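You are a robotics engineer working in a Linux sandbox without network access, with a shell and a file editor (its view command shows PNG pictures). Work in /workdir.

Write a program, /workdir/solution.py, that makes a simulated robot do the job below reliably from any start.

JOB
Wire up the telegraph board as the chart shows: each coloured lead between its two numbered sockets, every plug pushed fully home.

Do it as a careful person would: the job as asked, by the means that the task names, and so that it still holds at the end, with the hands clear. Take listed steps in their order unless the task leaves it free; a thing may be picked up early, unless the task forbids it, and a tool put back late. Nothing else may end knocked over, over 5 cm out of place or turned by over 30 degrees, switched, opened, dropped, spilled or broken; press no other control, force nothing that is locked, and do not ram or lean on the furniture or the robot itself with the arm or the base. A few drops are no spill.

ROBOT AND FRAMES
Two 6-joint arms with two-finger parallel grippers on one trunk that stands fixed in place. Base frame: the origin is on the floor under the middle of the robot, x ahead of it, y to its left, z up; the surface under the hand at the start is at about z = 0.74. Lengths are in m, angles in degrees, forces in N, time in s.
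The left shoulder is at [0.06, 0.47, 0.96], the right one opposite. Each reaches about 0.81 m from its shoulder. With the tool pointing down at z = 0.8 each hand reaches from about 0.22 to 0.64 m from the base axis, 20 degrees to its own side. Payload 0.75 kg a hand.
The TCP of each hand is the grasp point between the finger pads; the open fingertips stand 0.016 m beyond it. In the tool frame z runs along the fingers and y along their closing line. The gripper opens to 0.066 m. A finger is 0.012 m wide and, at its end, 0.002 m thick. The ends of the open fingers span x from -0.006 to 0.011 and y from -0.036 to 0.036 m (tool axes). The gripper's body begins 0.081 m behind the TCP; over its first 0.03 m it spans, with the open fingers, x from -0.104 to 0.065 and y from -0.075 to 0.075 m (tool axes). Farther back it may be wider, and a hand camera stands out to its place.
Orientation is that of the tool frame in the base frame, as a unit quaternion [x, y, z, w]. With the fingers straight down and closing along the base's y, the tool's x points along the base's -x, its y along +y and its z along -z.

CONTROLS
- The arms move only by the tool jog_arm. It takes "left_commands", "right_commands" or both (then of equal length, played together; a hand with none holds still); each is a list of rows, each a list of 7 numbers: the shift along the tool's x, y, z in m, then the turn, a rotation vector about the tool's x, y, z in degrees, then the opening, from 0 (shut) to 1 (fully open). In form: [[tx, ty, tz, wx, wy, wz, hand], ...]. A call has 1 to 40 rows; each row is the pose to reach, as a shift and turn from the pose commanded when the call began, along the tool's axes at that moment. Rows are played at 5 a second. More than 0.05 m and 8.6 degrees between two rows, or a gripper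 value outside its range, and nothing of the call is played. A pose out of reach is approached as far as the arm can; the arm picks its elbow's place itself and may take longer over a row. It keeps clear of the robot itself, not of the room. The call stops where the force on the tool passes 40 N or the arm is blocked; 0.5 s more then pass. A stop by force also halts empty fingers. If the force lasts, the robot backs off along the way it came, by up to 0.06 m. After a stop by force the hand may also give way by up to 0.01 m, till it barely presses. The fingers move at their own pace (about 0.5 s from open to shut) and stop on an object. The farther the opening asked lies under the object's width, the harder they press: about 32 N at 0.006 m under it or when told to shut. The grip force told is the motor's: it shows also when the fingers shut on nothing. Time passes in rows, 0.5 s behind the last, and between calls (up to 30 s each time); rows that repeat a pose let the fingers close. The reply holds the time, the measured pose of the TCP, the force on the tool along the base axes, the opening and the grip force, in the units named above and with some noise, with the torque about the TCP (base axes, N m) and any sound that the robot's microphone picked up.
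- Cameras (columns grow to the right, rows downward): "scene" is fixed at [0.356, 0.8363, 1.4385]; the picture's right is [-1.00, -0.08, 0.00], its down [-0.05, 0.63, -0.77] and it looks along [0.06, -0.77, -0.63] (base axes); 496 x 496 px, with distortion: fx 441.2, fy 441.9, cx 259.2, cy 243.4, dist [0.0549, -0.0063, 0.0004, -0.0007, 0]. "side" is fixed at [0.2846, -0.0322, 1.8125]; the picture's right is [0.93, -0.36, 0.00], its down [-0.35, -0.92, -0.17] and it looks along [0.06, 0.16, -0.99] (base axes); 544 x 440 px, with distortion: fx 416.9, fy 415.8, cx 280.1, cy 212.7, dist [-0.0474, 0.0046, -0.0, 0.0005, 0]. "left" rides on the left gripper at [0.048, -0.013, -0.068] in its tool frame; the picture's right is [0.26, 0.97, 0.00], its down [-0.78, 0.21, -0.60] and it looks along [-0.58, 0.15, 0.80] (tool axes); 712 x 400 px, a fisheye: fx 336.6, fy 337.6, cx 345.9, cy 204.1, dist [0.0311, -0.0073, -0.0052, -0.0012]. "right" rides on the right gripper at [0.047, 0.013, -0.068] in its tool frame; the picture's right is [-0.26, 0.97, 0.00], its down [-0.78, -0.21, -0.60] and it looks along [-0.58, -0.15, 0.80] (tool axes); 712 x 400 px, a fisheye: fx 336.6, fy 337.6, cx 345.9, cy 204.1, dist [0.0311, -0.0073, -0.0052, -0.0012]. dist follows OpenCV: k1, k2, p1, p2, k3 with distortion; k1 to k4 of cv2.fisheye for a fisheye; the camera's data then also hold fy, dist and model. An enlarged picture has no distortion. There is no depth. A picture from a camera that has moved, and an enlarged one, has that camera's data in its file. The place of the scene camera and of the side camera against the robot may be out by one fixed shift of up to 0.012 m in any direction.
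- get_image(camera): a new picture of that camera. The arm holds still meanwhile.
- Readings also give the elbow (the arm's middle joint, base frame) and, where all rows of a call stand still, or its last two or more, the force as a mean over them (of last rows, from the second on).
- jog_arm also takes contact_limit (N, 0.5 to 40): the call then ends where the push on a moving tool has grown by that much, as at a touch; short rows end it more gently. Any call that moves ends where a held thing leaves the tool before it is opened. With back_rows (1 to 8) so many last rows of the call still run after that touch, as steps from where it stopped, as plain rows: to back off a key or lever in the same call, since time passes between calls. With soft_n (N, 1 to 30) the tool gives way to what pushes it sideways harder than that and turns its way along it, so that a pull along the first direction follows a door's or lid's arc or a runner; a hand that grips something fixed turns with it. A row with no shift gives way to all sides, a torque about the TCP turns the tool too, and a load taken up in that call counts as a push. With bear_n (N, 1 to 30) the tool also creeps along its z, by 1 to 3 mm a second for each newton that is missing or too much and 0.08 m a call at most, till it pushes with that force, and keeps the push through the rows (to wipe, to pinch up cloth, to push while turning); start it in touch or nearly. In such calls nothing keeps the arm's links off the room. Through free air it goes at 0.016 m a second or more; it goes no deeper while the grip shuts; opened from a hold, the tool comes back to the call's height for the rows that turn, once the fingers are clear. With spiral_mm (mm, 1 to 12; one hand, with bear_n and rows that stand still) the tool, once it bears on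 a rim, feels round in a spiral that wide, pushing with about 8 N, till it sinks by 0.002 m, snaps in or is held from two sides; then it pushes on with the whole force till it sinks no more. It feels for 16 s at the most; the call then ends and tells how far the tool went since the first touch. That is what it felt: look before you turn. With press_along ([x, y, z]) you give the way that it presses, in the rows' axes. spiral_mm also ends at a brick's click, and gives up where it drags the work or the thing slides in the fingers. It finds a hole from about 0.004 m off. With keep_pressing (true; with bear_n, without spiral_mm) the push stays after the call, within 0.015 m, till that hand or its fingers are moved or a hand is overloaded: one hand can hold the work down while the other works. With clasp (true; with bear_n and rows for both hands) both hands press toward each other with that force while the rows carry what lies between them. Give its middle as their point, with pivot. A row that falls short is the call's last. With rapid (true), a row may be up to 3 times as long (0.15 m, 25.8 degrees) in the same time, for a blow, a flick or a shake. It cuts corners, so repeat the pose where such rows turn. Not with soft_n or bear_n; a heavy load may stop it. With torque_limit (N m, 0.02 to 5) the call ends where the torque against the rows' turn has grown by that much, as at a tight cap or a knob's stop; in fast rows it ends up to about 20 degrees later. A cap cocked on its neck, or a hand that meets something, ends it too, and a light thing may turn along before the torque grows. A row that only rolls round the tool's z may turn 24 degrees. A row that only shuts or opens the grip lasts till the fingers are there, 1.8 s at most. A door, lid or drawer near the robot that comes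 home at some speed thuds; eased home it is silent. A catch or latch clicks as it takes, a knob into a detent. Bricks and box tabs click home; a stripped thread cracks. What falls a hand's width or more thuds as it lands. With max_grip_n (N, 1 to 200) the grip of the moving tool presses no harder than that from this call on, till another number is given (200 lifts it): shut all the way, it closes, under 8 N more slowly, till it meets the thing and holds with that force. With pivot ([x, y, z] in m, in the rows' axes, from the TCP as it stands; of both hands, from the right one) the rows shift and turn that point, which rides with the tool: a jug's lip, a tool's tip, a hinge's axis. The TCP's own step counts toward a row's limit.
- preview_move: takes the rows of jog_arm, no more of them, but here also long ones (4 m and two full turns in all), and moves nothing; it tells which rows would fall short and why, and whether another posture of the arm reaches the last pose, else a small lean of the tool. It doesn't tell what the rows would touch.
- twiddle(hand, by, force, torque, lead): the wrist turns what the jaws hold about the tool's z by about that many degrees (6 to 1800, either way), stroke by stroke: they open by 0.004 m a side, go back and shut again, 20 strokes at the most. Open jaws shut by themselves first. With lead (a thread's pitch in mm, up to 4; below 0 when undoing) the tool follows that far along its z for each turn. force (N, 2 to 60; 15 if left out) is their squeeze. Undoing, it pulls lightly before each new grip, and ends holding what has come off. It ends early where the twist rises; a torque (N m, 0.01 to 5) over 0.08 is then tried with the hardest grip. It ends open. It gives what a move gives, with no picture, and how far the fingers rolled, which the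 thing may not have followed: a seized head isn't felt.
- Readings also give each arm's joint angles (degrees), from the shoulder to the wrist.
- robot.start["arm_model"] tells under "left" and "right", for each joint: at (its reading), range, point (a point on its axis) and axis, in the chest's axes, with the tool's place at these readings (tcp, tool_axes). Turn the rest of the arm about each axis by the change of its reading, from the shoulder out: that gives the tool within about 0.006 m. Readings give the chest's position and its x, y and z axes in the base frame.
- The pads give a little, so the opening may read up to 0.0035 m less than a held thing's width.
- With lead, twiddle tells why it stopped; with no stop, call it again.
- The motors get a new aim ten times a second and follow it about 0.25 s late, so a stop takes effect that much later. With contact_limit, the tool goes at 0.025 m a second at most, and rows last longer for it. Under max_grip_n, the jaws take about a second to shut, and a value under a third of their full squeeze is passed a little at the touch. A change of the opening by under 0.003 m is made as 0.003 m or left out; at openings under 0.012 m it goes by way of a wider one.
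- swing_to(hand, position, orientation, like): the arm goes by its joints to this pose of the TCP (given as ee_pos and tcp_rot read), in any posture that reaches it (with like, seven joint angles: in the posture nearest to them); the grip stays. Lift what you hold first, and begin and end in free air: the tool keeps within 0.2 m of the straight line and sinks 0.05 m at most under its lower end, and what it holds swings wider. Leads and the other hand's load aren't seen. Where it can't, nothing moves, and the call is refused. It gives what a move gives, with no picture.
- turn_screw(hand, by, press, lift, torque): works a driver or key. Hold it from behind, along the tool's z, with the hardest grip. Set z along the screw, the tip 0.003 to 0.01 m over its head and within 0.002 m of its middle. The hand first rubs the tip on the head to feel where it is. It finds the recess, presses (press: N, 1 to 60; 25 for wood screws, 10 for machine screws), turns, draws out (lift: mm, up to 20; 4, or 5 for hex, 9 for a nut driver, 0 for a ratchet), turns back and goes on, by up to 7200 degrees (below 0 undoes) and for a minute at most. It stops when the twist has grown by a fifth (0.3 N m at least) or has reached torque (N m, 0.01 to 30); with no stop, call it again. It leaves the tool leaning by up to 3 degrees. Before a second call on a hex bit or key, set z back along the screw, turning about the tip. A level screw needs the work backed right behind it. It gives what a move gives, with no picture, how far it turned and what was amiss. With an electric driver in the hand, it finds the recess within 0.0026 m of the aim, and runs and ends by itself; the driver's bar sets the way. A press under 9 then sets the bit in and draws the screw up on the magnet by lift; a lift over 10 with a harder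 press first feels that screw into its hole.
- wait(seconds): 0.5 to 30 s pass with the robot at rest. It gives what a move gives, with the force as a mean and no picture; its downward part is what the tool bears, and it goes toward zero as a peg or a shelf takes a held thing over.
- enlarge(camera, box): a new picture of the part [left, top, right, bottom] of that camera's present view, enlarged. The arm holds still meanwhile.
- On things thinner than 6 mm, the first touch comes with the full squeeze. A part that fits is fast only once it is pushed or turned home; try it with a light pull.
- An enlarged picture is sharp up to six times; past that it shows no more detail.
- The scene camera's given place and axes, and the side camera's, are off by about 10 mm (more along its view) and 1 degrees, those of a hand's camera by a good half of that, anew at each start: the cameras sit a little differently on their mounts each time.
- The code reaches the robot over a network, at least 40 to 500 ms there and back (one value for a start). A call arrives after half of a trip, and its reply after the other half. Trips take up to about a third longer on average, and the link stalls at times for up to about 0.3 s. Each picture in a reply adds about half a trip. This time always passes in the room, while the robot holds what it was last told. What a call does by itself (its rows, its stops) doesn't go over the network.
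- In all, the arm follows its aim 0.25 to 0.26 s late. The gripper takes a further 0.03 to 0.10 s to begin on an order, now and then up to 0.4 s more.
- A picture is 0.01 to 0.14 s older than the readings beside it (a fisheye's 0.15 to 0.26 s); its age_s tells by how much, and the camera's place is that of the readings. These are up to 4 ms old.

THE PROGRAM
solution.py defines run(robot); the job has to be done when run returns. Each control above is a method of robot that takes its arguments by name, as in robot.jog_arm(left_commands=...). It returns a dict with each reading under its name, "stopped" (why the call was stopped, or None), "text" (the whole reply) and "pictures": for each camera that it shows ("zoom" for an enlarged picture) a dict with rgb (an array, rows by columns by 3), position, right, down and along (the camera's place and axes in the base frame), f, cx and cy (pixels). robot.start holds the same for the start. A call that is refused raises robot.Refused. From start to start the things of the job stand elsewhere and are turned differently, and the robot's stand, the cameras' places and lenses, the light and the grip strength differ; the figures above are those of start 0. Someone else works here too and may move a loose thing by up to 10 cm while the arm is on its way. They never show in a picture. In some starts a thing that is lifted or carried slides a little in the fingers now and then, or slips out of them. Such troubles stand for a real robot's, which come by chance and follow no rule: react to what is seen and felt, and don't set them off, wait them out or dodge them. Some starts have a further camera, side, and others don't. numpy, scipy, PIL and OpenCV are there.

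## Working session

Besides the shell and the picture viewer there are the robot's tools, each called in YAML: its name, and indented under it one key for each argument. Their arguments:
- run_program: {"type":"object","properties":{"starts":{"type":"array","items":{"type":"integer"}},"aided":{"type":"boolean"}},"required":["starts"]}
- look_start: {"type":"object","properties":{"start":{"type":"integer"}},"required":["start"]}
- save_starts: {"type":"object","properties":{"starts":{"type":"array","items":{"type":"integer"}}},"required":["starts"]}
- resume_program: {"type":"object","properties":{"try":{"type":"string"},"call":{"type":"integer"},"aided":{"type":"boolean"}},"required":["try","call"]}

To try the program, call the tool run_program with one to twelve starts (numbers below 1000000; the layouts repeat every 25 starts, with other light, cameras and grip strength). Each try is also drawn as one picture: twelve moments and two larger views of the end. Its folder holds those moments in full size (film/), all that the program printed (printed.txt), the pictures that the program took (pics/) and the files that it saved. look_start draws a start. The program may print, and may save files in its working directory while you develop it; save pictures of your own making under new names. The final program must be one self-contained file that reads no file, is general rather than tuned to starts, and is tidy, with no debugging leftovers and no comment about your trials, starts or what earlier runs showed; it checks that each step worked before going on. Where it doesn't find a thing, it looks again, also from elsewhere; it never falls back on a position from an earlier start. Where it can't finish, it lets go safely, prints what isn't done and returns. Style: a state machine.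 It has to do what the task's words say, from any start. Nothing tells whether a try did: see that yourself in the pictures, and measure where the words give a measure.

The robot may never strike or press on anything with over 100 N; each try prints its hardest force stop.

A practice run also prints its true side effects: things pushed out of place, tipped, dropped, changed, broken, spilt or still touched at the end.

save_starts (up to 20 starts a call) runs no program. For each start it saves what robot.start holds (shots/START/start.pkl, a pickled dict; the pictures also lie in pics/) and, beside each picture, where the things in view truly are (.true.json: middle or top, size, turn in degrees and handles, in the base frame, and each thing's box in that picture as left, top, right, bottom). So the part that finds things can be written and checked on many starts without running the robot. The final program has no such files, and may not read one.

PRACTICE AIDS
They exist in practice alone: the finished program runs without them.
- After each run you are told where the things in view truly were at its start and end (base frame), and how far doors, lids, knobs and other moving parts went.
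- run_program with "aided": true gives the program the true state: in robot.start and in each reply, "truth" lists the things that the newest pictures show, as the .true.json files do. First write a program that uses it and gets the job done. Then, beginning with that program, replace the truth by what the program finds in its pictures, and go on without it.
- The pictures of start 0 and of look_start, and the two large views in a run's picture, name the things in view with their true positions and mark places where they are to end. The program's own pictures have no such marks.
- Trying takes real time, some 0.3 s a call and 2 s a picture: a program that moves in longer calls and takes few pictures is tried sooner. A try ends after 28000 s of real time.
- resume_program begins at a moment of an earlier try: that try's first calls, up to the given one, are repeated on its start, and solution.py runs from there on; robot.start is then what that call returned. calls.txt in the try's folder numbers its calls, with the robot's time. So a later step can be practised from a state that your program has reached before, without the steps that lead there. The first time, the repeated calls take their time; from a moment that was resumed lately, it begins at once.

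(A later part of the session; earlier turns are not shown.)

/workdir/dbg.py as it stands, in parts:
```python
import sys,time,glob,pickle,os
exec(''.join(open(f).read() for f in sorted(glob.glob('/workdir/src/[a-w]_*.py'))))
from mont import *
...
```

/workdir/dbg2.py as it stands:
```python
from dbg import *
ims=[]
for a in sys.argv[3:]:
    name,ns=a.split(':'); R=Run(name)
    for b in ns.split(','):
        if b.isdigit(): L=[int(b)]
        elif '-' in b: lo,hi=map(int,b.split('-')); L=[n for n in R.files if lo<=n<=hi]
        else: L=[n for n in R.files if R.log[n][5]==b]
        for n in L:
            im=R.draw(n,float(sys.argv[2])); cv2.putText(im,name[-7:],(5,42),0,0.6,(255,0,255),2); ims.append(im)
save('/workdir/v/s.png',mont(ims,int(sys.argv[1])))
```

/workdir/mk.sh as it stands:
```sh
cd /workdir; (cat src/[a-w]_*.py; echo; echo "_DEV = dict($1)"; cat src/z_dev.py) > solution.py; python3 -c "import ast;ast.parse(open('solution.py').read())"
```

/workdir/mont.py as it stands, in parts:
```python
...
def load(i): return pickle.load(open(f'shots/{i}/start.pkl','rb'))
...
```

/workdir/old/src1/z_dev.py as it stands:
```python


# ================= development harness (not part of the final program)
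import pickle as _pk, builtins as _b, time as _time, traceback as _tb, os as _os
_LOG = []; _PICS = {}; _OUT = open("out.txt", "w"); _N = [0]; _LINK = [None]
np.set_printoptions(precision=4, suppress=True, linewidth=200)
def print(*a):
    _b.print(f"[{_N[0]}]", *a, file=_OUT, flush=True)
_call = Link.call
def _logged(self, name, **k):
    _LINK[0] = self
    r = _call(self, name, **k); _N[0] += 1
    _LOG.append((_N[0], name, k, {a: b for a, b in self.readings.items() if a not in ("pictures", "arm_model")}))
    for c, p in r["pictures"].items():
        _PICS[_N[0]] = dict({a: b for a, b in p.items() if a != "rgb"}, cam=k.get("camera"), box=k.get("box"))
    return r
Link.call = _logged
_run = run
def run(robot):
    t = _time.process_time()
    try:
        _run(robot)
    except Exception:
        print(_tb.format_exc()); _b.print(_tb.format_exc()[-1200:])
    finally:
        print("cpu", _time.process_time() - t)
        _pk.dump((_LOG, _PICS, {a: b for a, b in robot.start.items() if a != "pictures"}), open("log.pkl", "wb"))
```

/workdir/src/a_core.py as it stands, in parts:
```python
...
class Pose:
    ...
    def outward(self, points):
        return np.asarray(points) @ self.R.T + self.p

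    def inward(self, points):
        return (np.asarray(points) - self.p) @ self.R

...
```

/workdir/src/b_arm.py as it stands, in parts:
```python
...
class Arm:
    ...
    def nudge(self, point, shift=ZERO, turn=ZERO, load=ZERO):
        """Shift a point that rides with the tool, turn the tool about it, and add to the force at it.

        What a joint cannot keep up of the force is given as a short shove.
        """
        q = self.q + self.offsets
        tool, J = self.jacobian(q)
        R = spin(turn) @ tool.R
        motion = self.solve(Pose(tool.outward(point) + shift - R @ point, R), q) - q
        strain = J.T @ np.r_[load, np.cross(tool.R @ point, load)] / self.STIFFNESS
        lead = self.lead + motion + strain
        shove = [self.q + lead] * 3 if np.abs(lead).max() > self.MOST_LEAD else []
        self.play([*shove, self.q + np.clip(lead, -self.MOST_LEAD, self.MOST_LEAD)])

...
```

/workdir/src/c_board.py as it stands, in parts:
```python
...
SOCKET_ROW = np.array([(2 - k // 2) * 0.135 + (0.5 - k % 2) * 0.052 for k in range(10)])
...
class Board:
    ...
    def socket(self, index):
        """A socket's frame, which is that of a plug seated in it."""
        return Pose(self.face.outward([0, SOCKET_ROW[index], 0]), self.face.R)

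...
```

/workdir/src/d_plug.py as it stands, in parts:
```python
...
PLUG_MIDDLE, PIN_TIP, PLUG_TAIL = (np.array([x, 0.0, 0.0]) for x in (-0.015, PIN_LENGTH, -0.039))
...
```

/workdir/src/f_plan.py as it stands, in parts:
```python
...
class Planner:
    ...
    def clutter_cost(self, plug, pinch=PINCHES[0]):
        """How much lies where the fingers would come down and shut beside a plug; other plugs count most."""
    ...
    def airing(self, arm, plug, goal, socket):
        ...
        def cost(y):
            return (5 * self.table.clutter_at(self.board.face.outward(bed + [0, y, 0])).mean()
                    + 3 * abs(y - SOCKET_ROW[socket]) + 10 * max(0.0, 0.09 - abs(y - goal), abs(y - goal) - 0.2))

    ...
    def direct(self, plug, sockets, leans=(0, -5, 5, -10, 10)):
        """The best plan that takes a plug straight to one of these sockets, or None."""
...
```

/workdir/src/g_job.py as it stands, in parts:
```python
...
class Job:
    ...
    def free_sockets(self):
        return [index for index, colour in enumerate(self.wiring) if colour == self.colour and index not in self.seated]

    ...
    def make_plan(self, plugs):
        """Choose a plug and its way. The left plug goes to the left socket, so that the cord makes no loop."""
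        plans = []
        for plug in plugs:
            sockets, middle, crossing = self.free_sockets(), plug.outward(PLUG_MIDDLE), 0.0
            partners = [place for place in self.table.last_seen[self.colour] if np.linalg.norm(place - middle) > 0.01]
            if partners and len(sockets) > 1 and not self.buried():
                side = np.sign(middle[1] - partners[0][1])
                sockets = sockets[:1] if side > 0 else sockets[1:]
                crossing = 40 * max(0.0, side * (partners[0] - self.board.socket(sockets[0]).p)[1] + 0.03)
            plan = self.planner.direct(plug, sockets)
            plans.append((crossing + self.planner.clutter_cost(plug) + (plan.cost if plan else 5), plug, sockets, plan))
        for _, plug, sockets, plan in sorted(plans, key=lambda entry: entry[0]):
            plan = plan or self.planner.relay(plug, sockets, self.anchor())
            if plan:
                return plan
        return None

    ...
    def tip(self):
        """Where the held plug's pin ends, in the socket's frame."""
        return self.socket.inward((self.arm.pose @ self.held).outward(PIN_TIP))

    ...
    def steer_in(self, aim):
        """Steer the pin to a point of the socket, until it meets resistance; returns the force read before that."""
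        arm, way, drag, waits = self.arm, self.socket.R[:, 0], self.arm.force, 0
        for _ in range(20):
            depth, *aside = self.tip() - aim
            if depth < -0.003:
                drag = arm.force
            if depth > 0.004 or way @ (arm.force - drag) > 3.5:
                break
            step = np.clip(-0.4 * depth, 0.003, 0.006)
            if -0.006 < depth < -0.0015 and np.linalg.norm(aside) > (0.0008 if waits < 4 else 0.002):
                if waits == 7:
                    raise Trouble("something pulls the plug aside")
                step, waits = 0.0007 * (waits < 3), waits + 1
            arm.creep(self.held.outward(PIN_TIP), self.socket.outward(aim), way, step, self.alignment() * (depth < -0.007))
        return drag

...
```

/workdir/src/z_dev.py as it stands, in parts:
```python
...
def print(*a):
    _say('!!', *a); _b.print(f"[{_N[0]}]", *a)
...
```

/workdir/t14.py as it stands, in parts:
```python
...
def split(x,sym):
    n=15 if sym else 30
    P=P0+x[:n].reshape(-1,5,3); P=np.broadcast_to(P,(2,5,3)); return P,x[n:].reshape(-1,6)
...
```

View /workdir/v/s.png

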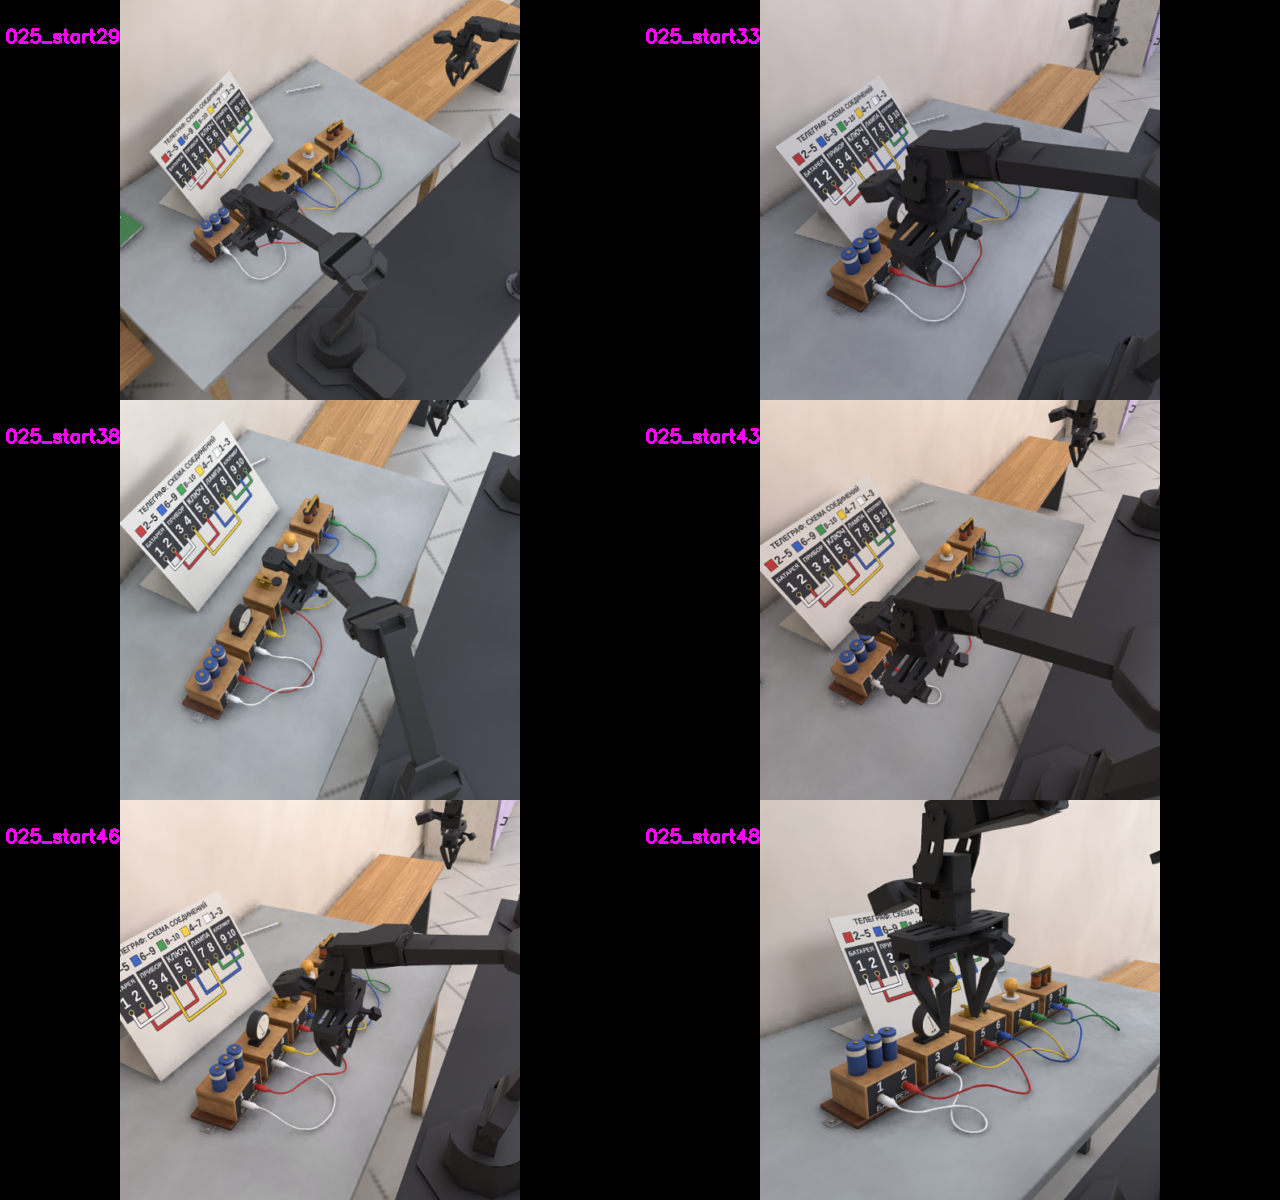

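```bash
cd /workdir && python3 - <<'E'
import pickle
for s in (29,48):
    d=pickle.load(open(f'/workdir/runs/025_start{s}/log.pkl','rb')); l=d['log'][-1]; print(l[0],l[3]['t'],l[3]['left_ee_pos'],l[3]['right_ee_pos'])
E
ls runs/025_start29/film | tail -2; python3 dbg2.py 2 0.85 025_start38:350,391,414,437,458,495
```

```text
563 743.7 [0.3336, 0.4547, 0.9988] [0.3329, -0.4458, 1.0003]
511 778.6 [0.3282, 0.454, 0.9974] [0.337, -0.4513, 0.9964]
10_640s.png
11_744s.png
```

View /workdir/v/s.png

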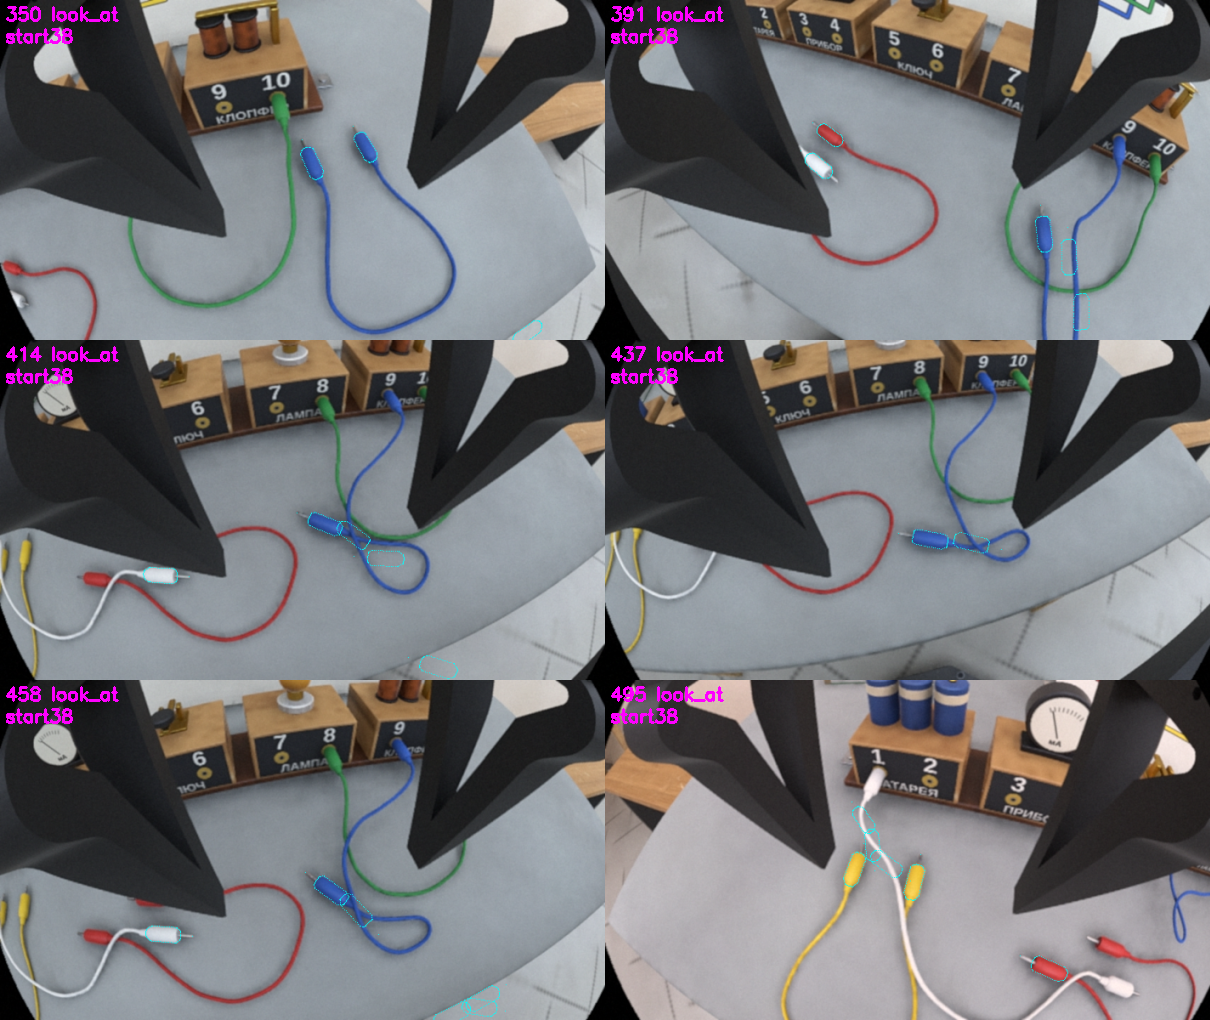

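```bash
cd /workdir && cat > ed.py <<'E'
def sub(path, old, new):
    path='/workdir/src/'+path; s=open(path).read(); assert s.count(old)==1,(path,old,s.count(old)); open(path,'w').write(s.replace(old,new))
def between(path, a, b, new):
    path='/workdir/src/'+path; s=open(path).read(); i=s.index(a); k=s.index(b,i); open(path,'w').write(s[:i]+new+s[k:])
A,B,C,D,F,G,Z='a_core.py b_arm.py c_board.py d_plug.py f_plan.py g_job.py z_dev.py'.split()
E
python3 - <<'E'
from ed import *
between(G,"            sockets, middle, crossing =","        for _, plug, sockets, plan in sorted",'''            sockets, middle = self.free_sockets(), plug.outward(PLUG_MIDDLE)
            partners = [place for place in self.table.last_seen[self.colour] if np.linalg.norm(place - middle) > 0.01]
            if partners and len(sockets) > 1:
                sockets = sockets[:1] if plug.inward(partners[0])[1] < 0 else sockets[1:]
            plan = self.planner.direct(plug, sockets)
            plans.append((self.planner.clutter_cost(plug) + (plan.cost if plan else 5), plug, sockets, plan))
''')
sub(B,"[self.q + lead] * 3 if","[self.q + lead] * 2 if")
sub(F,"""                    + 3 * abs(y - SOCKET_ROW[socket]) + 10""","""                    + 2 * ((y - goal) * (SOCKET_ROW[socket] - goal) < 0)
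                    + 3 * abs(y - SOCKET_ROW[socket]) + 10""")
between(G,"        arm, way, drag, waits =","            step = np.clip(-0.4","""        arm, way, forces, waits = self.arm, self.socket.R[:, 0], [], 0
        for _ in range(20):
            depth, *aside = self.tip() - aim
            if depth < -0.003 or not forces:
                forces.append(arm.force)
            drag = np.mean(forces[-3:], 0)
            if depth > 0.004 or depth > -0.003 and way @ (arm.force - drag) > 4:
                break
""")
E
grep -n "other = next" -B3 -A3 src/g_job.py; sh mk.sh "resume=('025_start38', 776), most=960, stop=lambda j,n: n=='find_plug' and j.colour!='red'"
```

```text
154-        """Raise the lead until it hangs clear of all others, then lay its other end down on top of them."""
155-        arm, plan = self.arm, self.plan
156-        goal = plan.spot.p if plan.spot else self.board.socket(plan.socket).p
157:        other = next(index for index in self.free_sockets() if index != plan.socket)
158-        rise, descent = self.planner.airing(arm, plan.plug, goal, other)
159-        for pose in rise:
160-            arm.move(pose, step=0.02)
```

resume_program:
  try: "025_start38"
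  call: 776

```text
start 38: the program ran to its end; ended at 1187 s after 47 calls; force stops 3, the hardest at 61 N; side effects: none; picture: runs/027_start38/film.png
truly, at the start (base frame, m): red lead middle [0.305, 0.152, 0.743]; red plug middle [0.396, 0.221, 0.746], turned -66.0 degrees; red plug middle [0.417, 0.169, 0.747], turned -67.0 degrees; blue lead middle [0.379, -0.254, 0.743]; blue plug middle [0.485, -0.214, 0.746], turned -84.0 degrees; blue plug middle [0.491, -0.27, 0.746], turned -84.0 degrees; green lead middle [0.376, 0.047, 0.744]; green plug middle [0.48, 0.086, 0.746], turned -87.0 degrees; green plug middle [0.49, 0.03, 0.746], turned -81.0 degrees; yellow lead middle [0.342, 0.357, 0.743]; yellow plug middle [0.45, 0.39, 0.746], turned -88.0 degrees; yellow plug middle [0.453, 0.334, 0.746], turned -88.0 degrees; white lead middle [0.303, 0.047, 0.744]; white plug middle [0.41, 0.018, 0.746], turned -120.0 degrees; white plug middle [0.387, -0.03, 0.746], turned -118.0 degrees
truly, at the end (base frame, m): red lead middle [0.405, 0.098, 0.749]; red plug middle [0.532, 0.126, 0.776], turned -90.0 degrees; red plug middle [0.431, 0.153, 0.746], turned -19.0 degrees; blue lead middle [0.498, -0.012, 0.772]; blue plug middle [0.532, -0.144, 0.776], turned -91.0 degrees; blue plug middle [0.532, 0.074, 0.776], turned -90.0 degrees; green lead middle [0.426, -0.117, 0.756]; green plug middle [0.532, -0.196, 0.776], turned 90.0 degrees; green plug middle [0.532, -0.061, 0.776], turned 90.0 degrees; yellow lead middle [0.432, 0.101, 0.755]; yellow plug middle [0.532, 0.209, 0.776], turned -90.0 degrees; yellow plug middle [0.528, -0.009, 0.776], turned -91.0 degrees; white lead middle [0.454, 0.253, 0.768]; white plug middle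 [0.488, 0.083, 0.752], turned -16.0 degrees; white plug middle [0.532, 0.396, 0.776], turned -90.0 degrees; wiring chart middle [0.823, -0.007, 0.873], turned -94.0 degrees
[785] confirm: the plug has left socket 5
```

```bash
cd /workdir && cut -c1-240 runs/027_start38/out.txt; python3 dbg2.py 3 0.6 027_start38:777-830
```

```text
[777]   gap 5 None None ag 0.02 ring None
[785] !! confirm: the plug has left socket 5
[785] recover
[789] pick_up red l (22, 0, 0) [402. 201. 748.] h76 -> 5 cost 0.0
[799]   grasp ('body', np.float64(-0.0145)) w 0.0117 off [ 4.4  0.2 12.1] plug dz -0.6 open 27.6
[801]   hold [ 4.6 12. ] p22.2 -> [ 3.6 12.1] p22.0 ag 0.89/2
[804]   hold [ 3.6 12.1] p22.0 -> [ 4.4 10.8] p22.4 ag 1.00/1
[820]   push 5 IN snap n 7 8 ring [0.  0.1 0.1] entry [-1.4  0.4 -0.6] idle 6.0 3.0/11 3.9/11 6.1/12 8.2/13 8.6/15 9.8/24 12.1/15 14.1/19 14.6/30 
[823]   gap 5 0.1 [ 0.1 -0.1] ag 1.0 ring [-0.  0.  0.]
[823] cpu 2.743973569 home [1, 2, 4, 5, 6, 7, 8, 9, 10] t 1186.4
```

View /workdir/v/s.png

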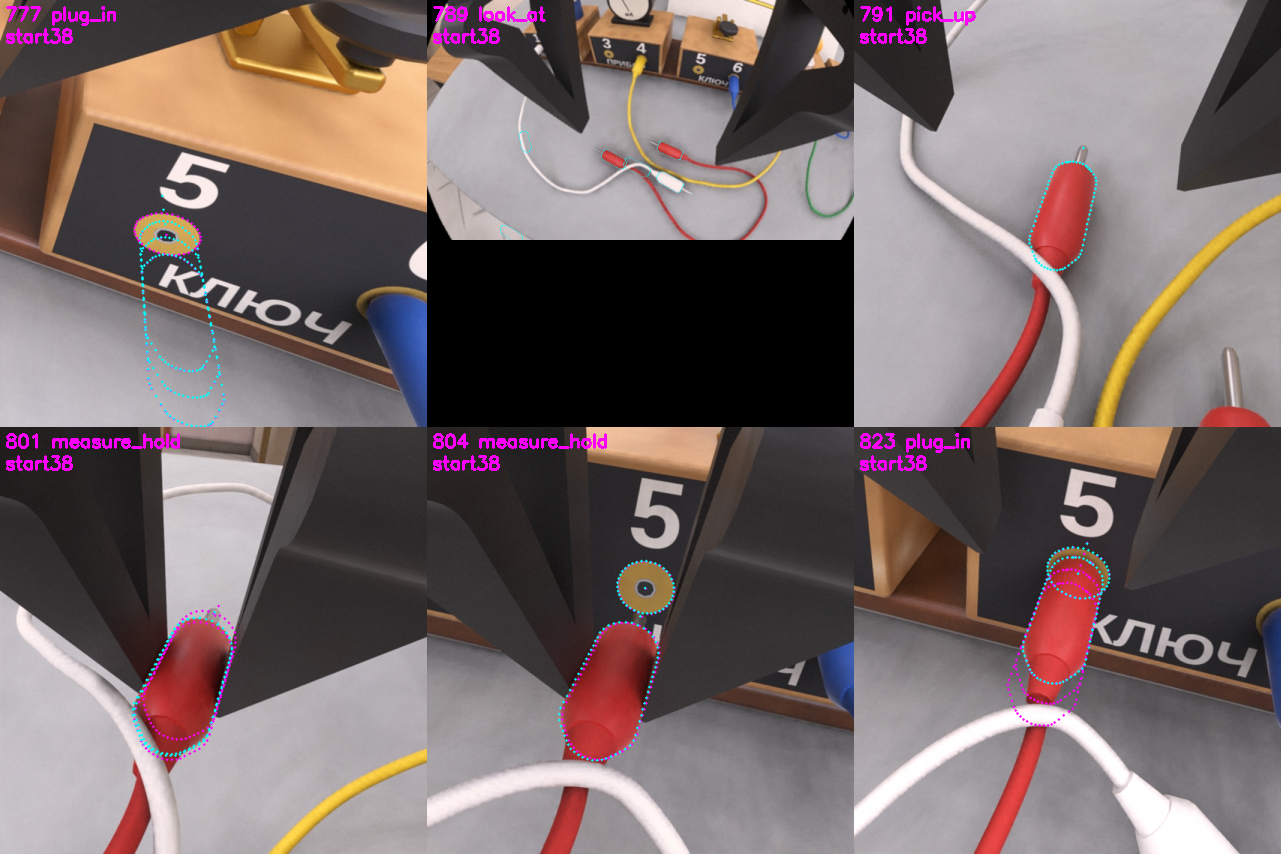

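```bash
cd /workdir && python3 - <<'E'
import pickle
d=pickle.load(open('/workdir/runs/027_start38/log.pkl','rb')); print([(l[0],l[3]['stopped']) for l in d['log'] if l[3]['stopped'] and l[1]=='jog_arm'])
d=pickle.load(open('/workdir/runs/025_start48/log.pkl','rb'))
print({k:(v[0],v[1]['plan'][3]+1) for k,v in d['snap'].items() if v[0]=='confirm'})
E
sh mk.sh "resume=('025_start48', 88, 'pull_out'), most=200, film=2, stop=lambda j,n: n=='find_plug' and j.colour!='white'"
```

```text
[]
{88: ('confirm', 3), 120: ('confirm', 1), 163: ('confirm', 8), 197: ('confirm', 10), 239: ('confirm', 9), 305: ('confirm', 6), 367: ('confirm', 4), 414: ('confirm', 7), 455: ('confirm', 2), 488: ('confirm', 5)}
```

resume_program:
  try: "025_start48"
  call: 88

```text
start 48: the program ran to its end; ended at 300 s after 93 calls; force stops 0; side effects: none; picture: runs/028_start48/film.png
truly, at the start (base frame, m): red lead middle [0.364, 0.311, 0.743]; red plug middle [0.476, 0.293, 0.746], turned -113.0 degrees; red plug middle [0.454, 0.242, 0.746], turned -113.0 degrees; blue lead middle [0.39, -0.174, 0.743]; blue plug middle [0.502, -0.156, 0.746], turned -95.0 degrees; blue plug middle [0.497, -0.212, 0.746], turned -95.0 degrees; green lead middle [0.346, 0.04, 0.744]; green plug middle [0.442, 0.102, 0.746], turned -74.0 degrees; green plug middle [0.458, 0.049, 0.747], turned -74.0 degrees; yellow lead middle [0.352, 0.389, 0.744]; yellow plug middle [0.443, 0.454, 0.746], turned -67.0 degrees; yellow plug middle [0.466, 0.405, 0.747], turned -72.0 degrees; white lead middle [0.367, 0.0, 0.743]; white plug middle [0.481, 0.005, 0.746], turned -101.0 degrees; white plug middle [0.467, -0.049, 0.746], turned -102.0 degrees
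truly, at the end (base frame, m): red lead middle [0.364, 0.311, 0.743]; red plug middle [0.476, 0.293, 0.746], turned -113.0 degrees; red plug middle [0.454, 0.242, 0.746], turned -113.0 degrees; blue lead middle [0.39, -0.174, 0.743]; blue plug middle [0.502, -0.156, 0.746], turned -95.0 degrees; blue plug middle [0.497, -0.212, 0.746], turned -95.0 degrees; green lead middle [0.339, 0.043, 0.743]; green plug middle [0.442, 0.1, 0.746], turned -68.0 degrees; green plug middle [0.446, 0.048, 0.746], turned -73.0 degrees; yellow lead middle [0.397, 0.358, 0.746]; yellow plug middle [0.445, 0.456, 0.746], turned -53.0 degrees; yellow plug middle [0.519, 0.347, 0.747], turned -132.0 degrees; white lead middle [0.429, 0.343, 0.772]; white plug middle [0.532, 0.261, 0.776], turned -90.0 degrees; white plug middle [0.532, 0.396, 0.776], turned 91.0 degrees; sketchbook middle [0.865, 0.561, 0.749], turned -82.0 degrees
```

```bash
cd /workdir && cut -c1-240 runs/028_start48/out.txt; cat runs/028_start48/printed.txt; python3 - <<'E'
import pickle
d=pickle.load(open('/workdir/runs/028_start48/log.pkl','rb')); print([(l[0],l[4]) for l in d['log'] if l[4]])
E
python3 dbg2.py 3 0.6 028_start48:look_at,pick_up
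```

```text
[88] pull_out
[89]   gap 3 -0.0 [-0.2  0.2] ag 1.0 ring [-0.   0.2  0.3]
[102] HEARD pop
[104]   pulled 13.3/2 13.2/-7 12.5/-11 11.7/-18 9.2/-16 -9.1/-1
[104] draw_free
[113]   hold [ 1.7 13.1] p27.8 -> [ 1.5 11.9] p22.0 ag 1.00/1
[115]   hold [ 1.5 11.9] p22.0 -> [ 1.4 12.1] p20.8 ag 1.00/1
[130]   push 3 IN snap n 7 7 ring None entry [0.6 0.2 0.1] idle 6.0 0.8/16 3.1/8 4.2/9 7.3/16 7.7/18 8.5/19 12.2/14 13.2/22 
[133]   gap 3 -0.6 [-0.6 -1. ] ag 1.0 ring [-0.   0.3  0.7]
[135] pick_up white l (22, 0, 0) [416. 395. 746.] h24 -> 1 cost 0.1
[142]   grasp ('body', np.float64(-0.0145)) w 0.012 off [ 3.7 -0.4 11.5] plug dz 0.9 open 27.8
[144]   hold [ 4.6 11.3] p22.3 -> [ 4.  10.6] p22.7 ag 0.95/1
[147]   hold [ 4.  10.6] p22.7 -> [ 4.  10.5] p22.6 ag 1.00/1
[158]   push 1 JAM SILENT n 6 4 ring None entry [-0.6  0.2  0.1] idle 7.0 0.2/11 2.0/9 2.3/17 2.4/16 2.8/21 
[160]   hold [ 4.  10.5] p22.6 -> [-0.5  8.7] p26.4 ag 0.97/1
[178]   push 1 IN snap n 9 8 ring None entry [ 0.6 -0.2  1.5] idle 5.0 1.4/12 4.0/5 4.3/9 5.1/12 7.3/15 7.6/18 11.9/14 13.4/17 13.6/25 
[181]   gap 1 -0.6 [-0.5 -0.4] ag 0.99 ring [-0.   0.3  0.4]
[181] cpu 4.5354853859999995 home [1, 3] t 299.7
[(102, 'pop'), (128, 'snap'), (176, 'snap')]
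```

View /workdir/v/s.png

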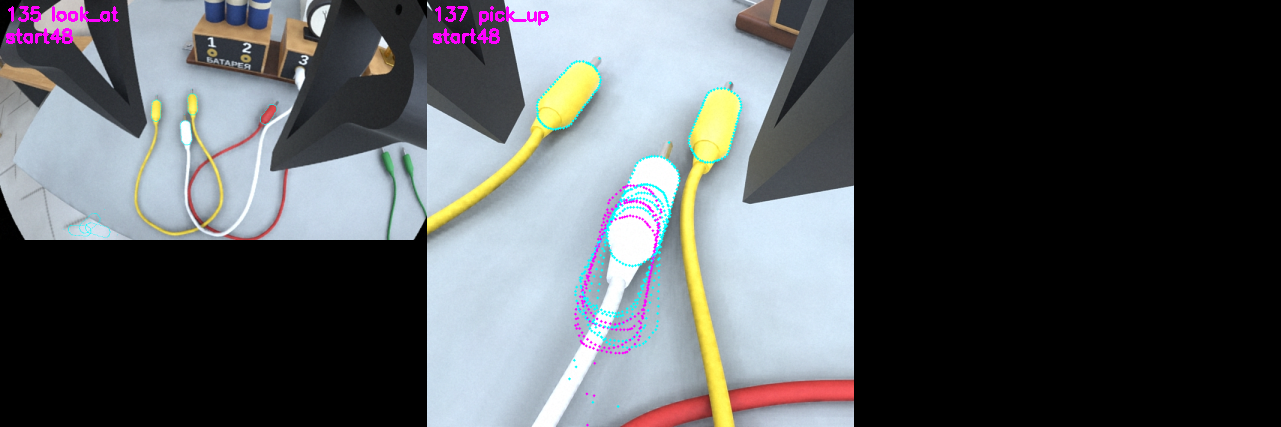

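```bash
cd /workdir && grep -h "push .* n [1-9]" runs/025*/out.txt | grep -c "ring None"; grep -h "push .* n [1-9]" runs/025*/out.txt | wc -l; grep "push .* n [1-9].*ring None" runs/025*/out.txt | cut -c6-70; python3 dbg2.py 3 0.6 028_start48:115,147,160
```

```text
8
61
025_start43/out.txt:[123]   push 1 aim [0. 0.] IN snap n 7 9 ring
025_start43/out.txt:[260]   push 9 aim [0. 0.] IN snap n 8 7 ring
025_start48/out.txt:[86]   push 3 aim [0. 0.] IN snap n 8 6 ring 
025_start48/out.txt:[118]   push 1 aim [0. 0.] IN snap n 6 8 ring
025_start48/out.txt:[303]   push 6 aim [0. 0.] IN snap n 8 7 ring
025_start48/out.txt:[365]   push 4 aim [0. 0.] IN snap n 7 5 ring
025_start48/out.txt:[453]   push 2 aim [0. 0.] IN snap n 6 8 ring
025_start48/out.txt:[486]   push 5 aim [0. 0.] IN snap n 8 6 ring
```

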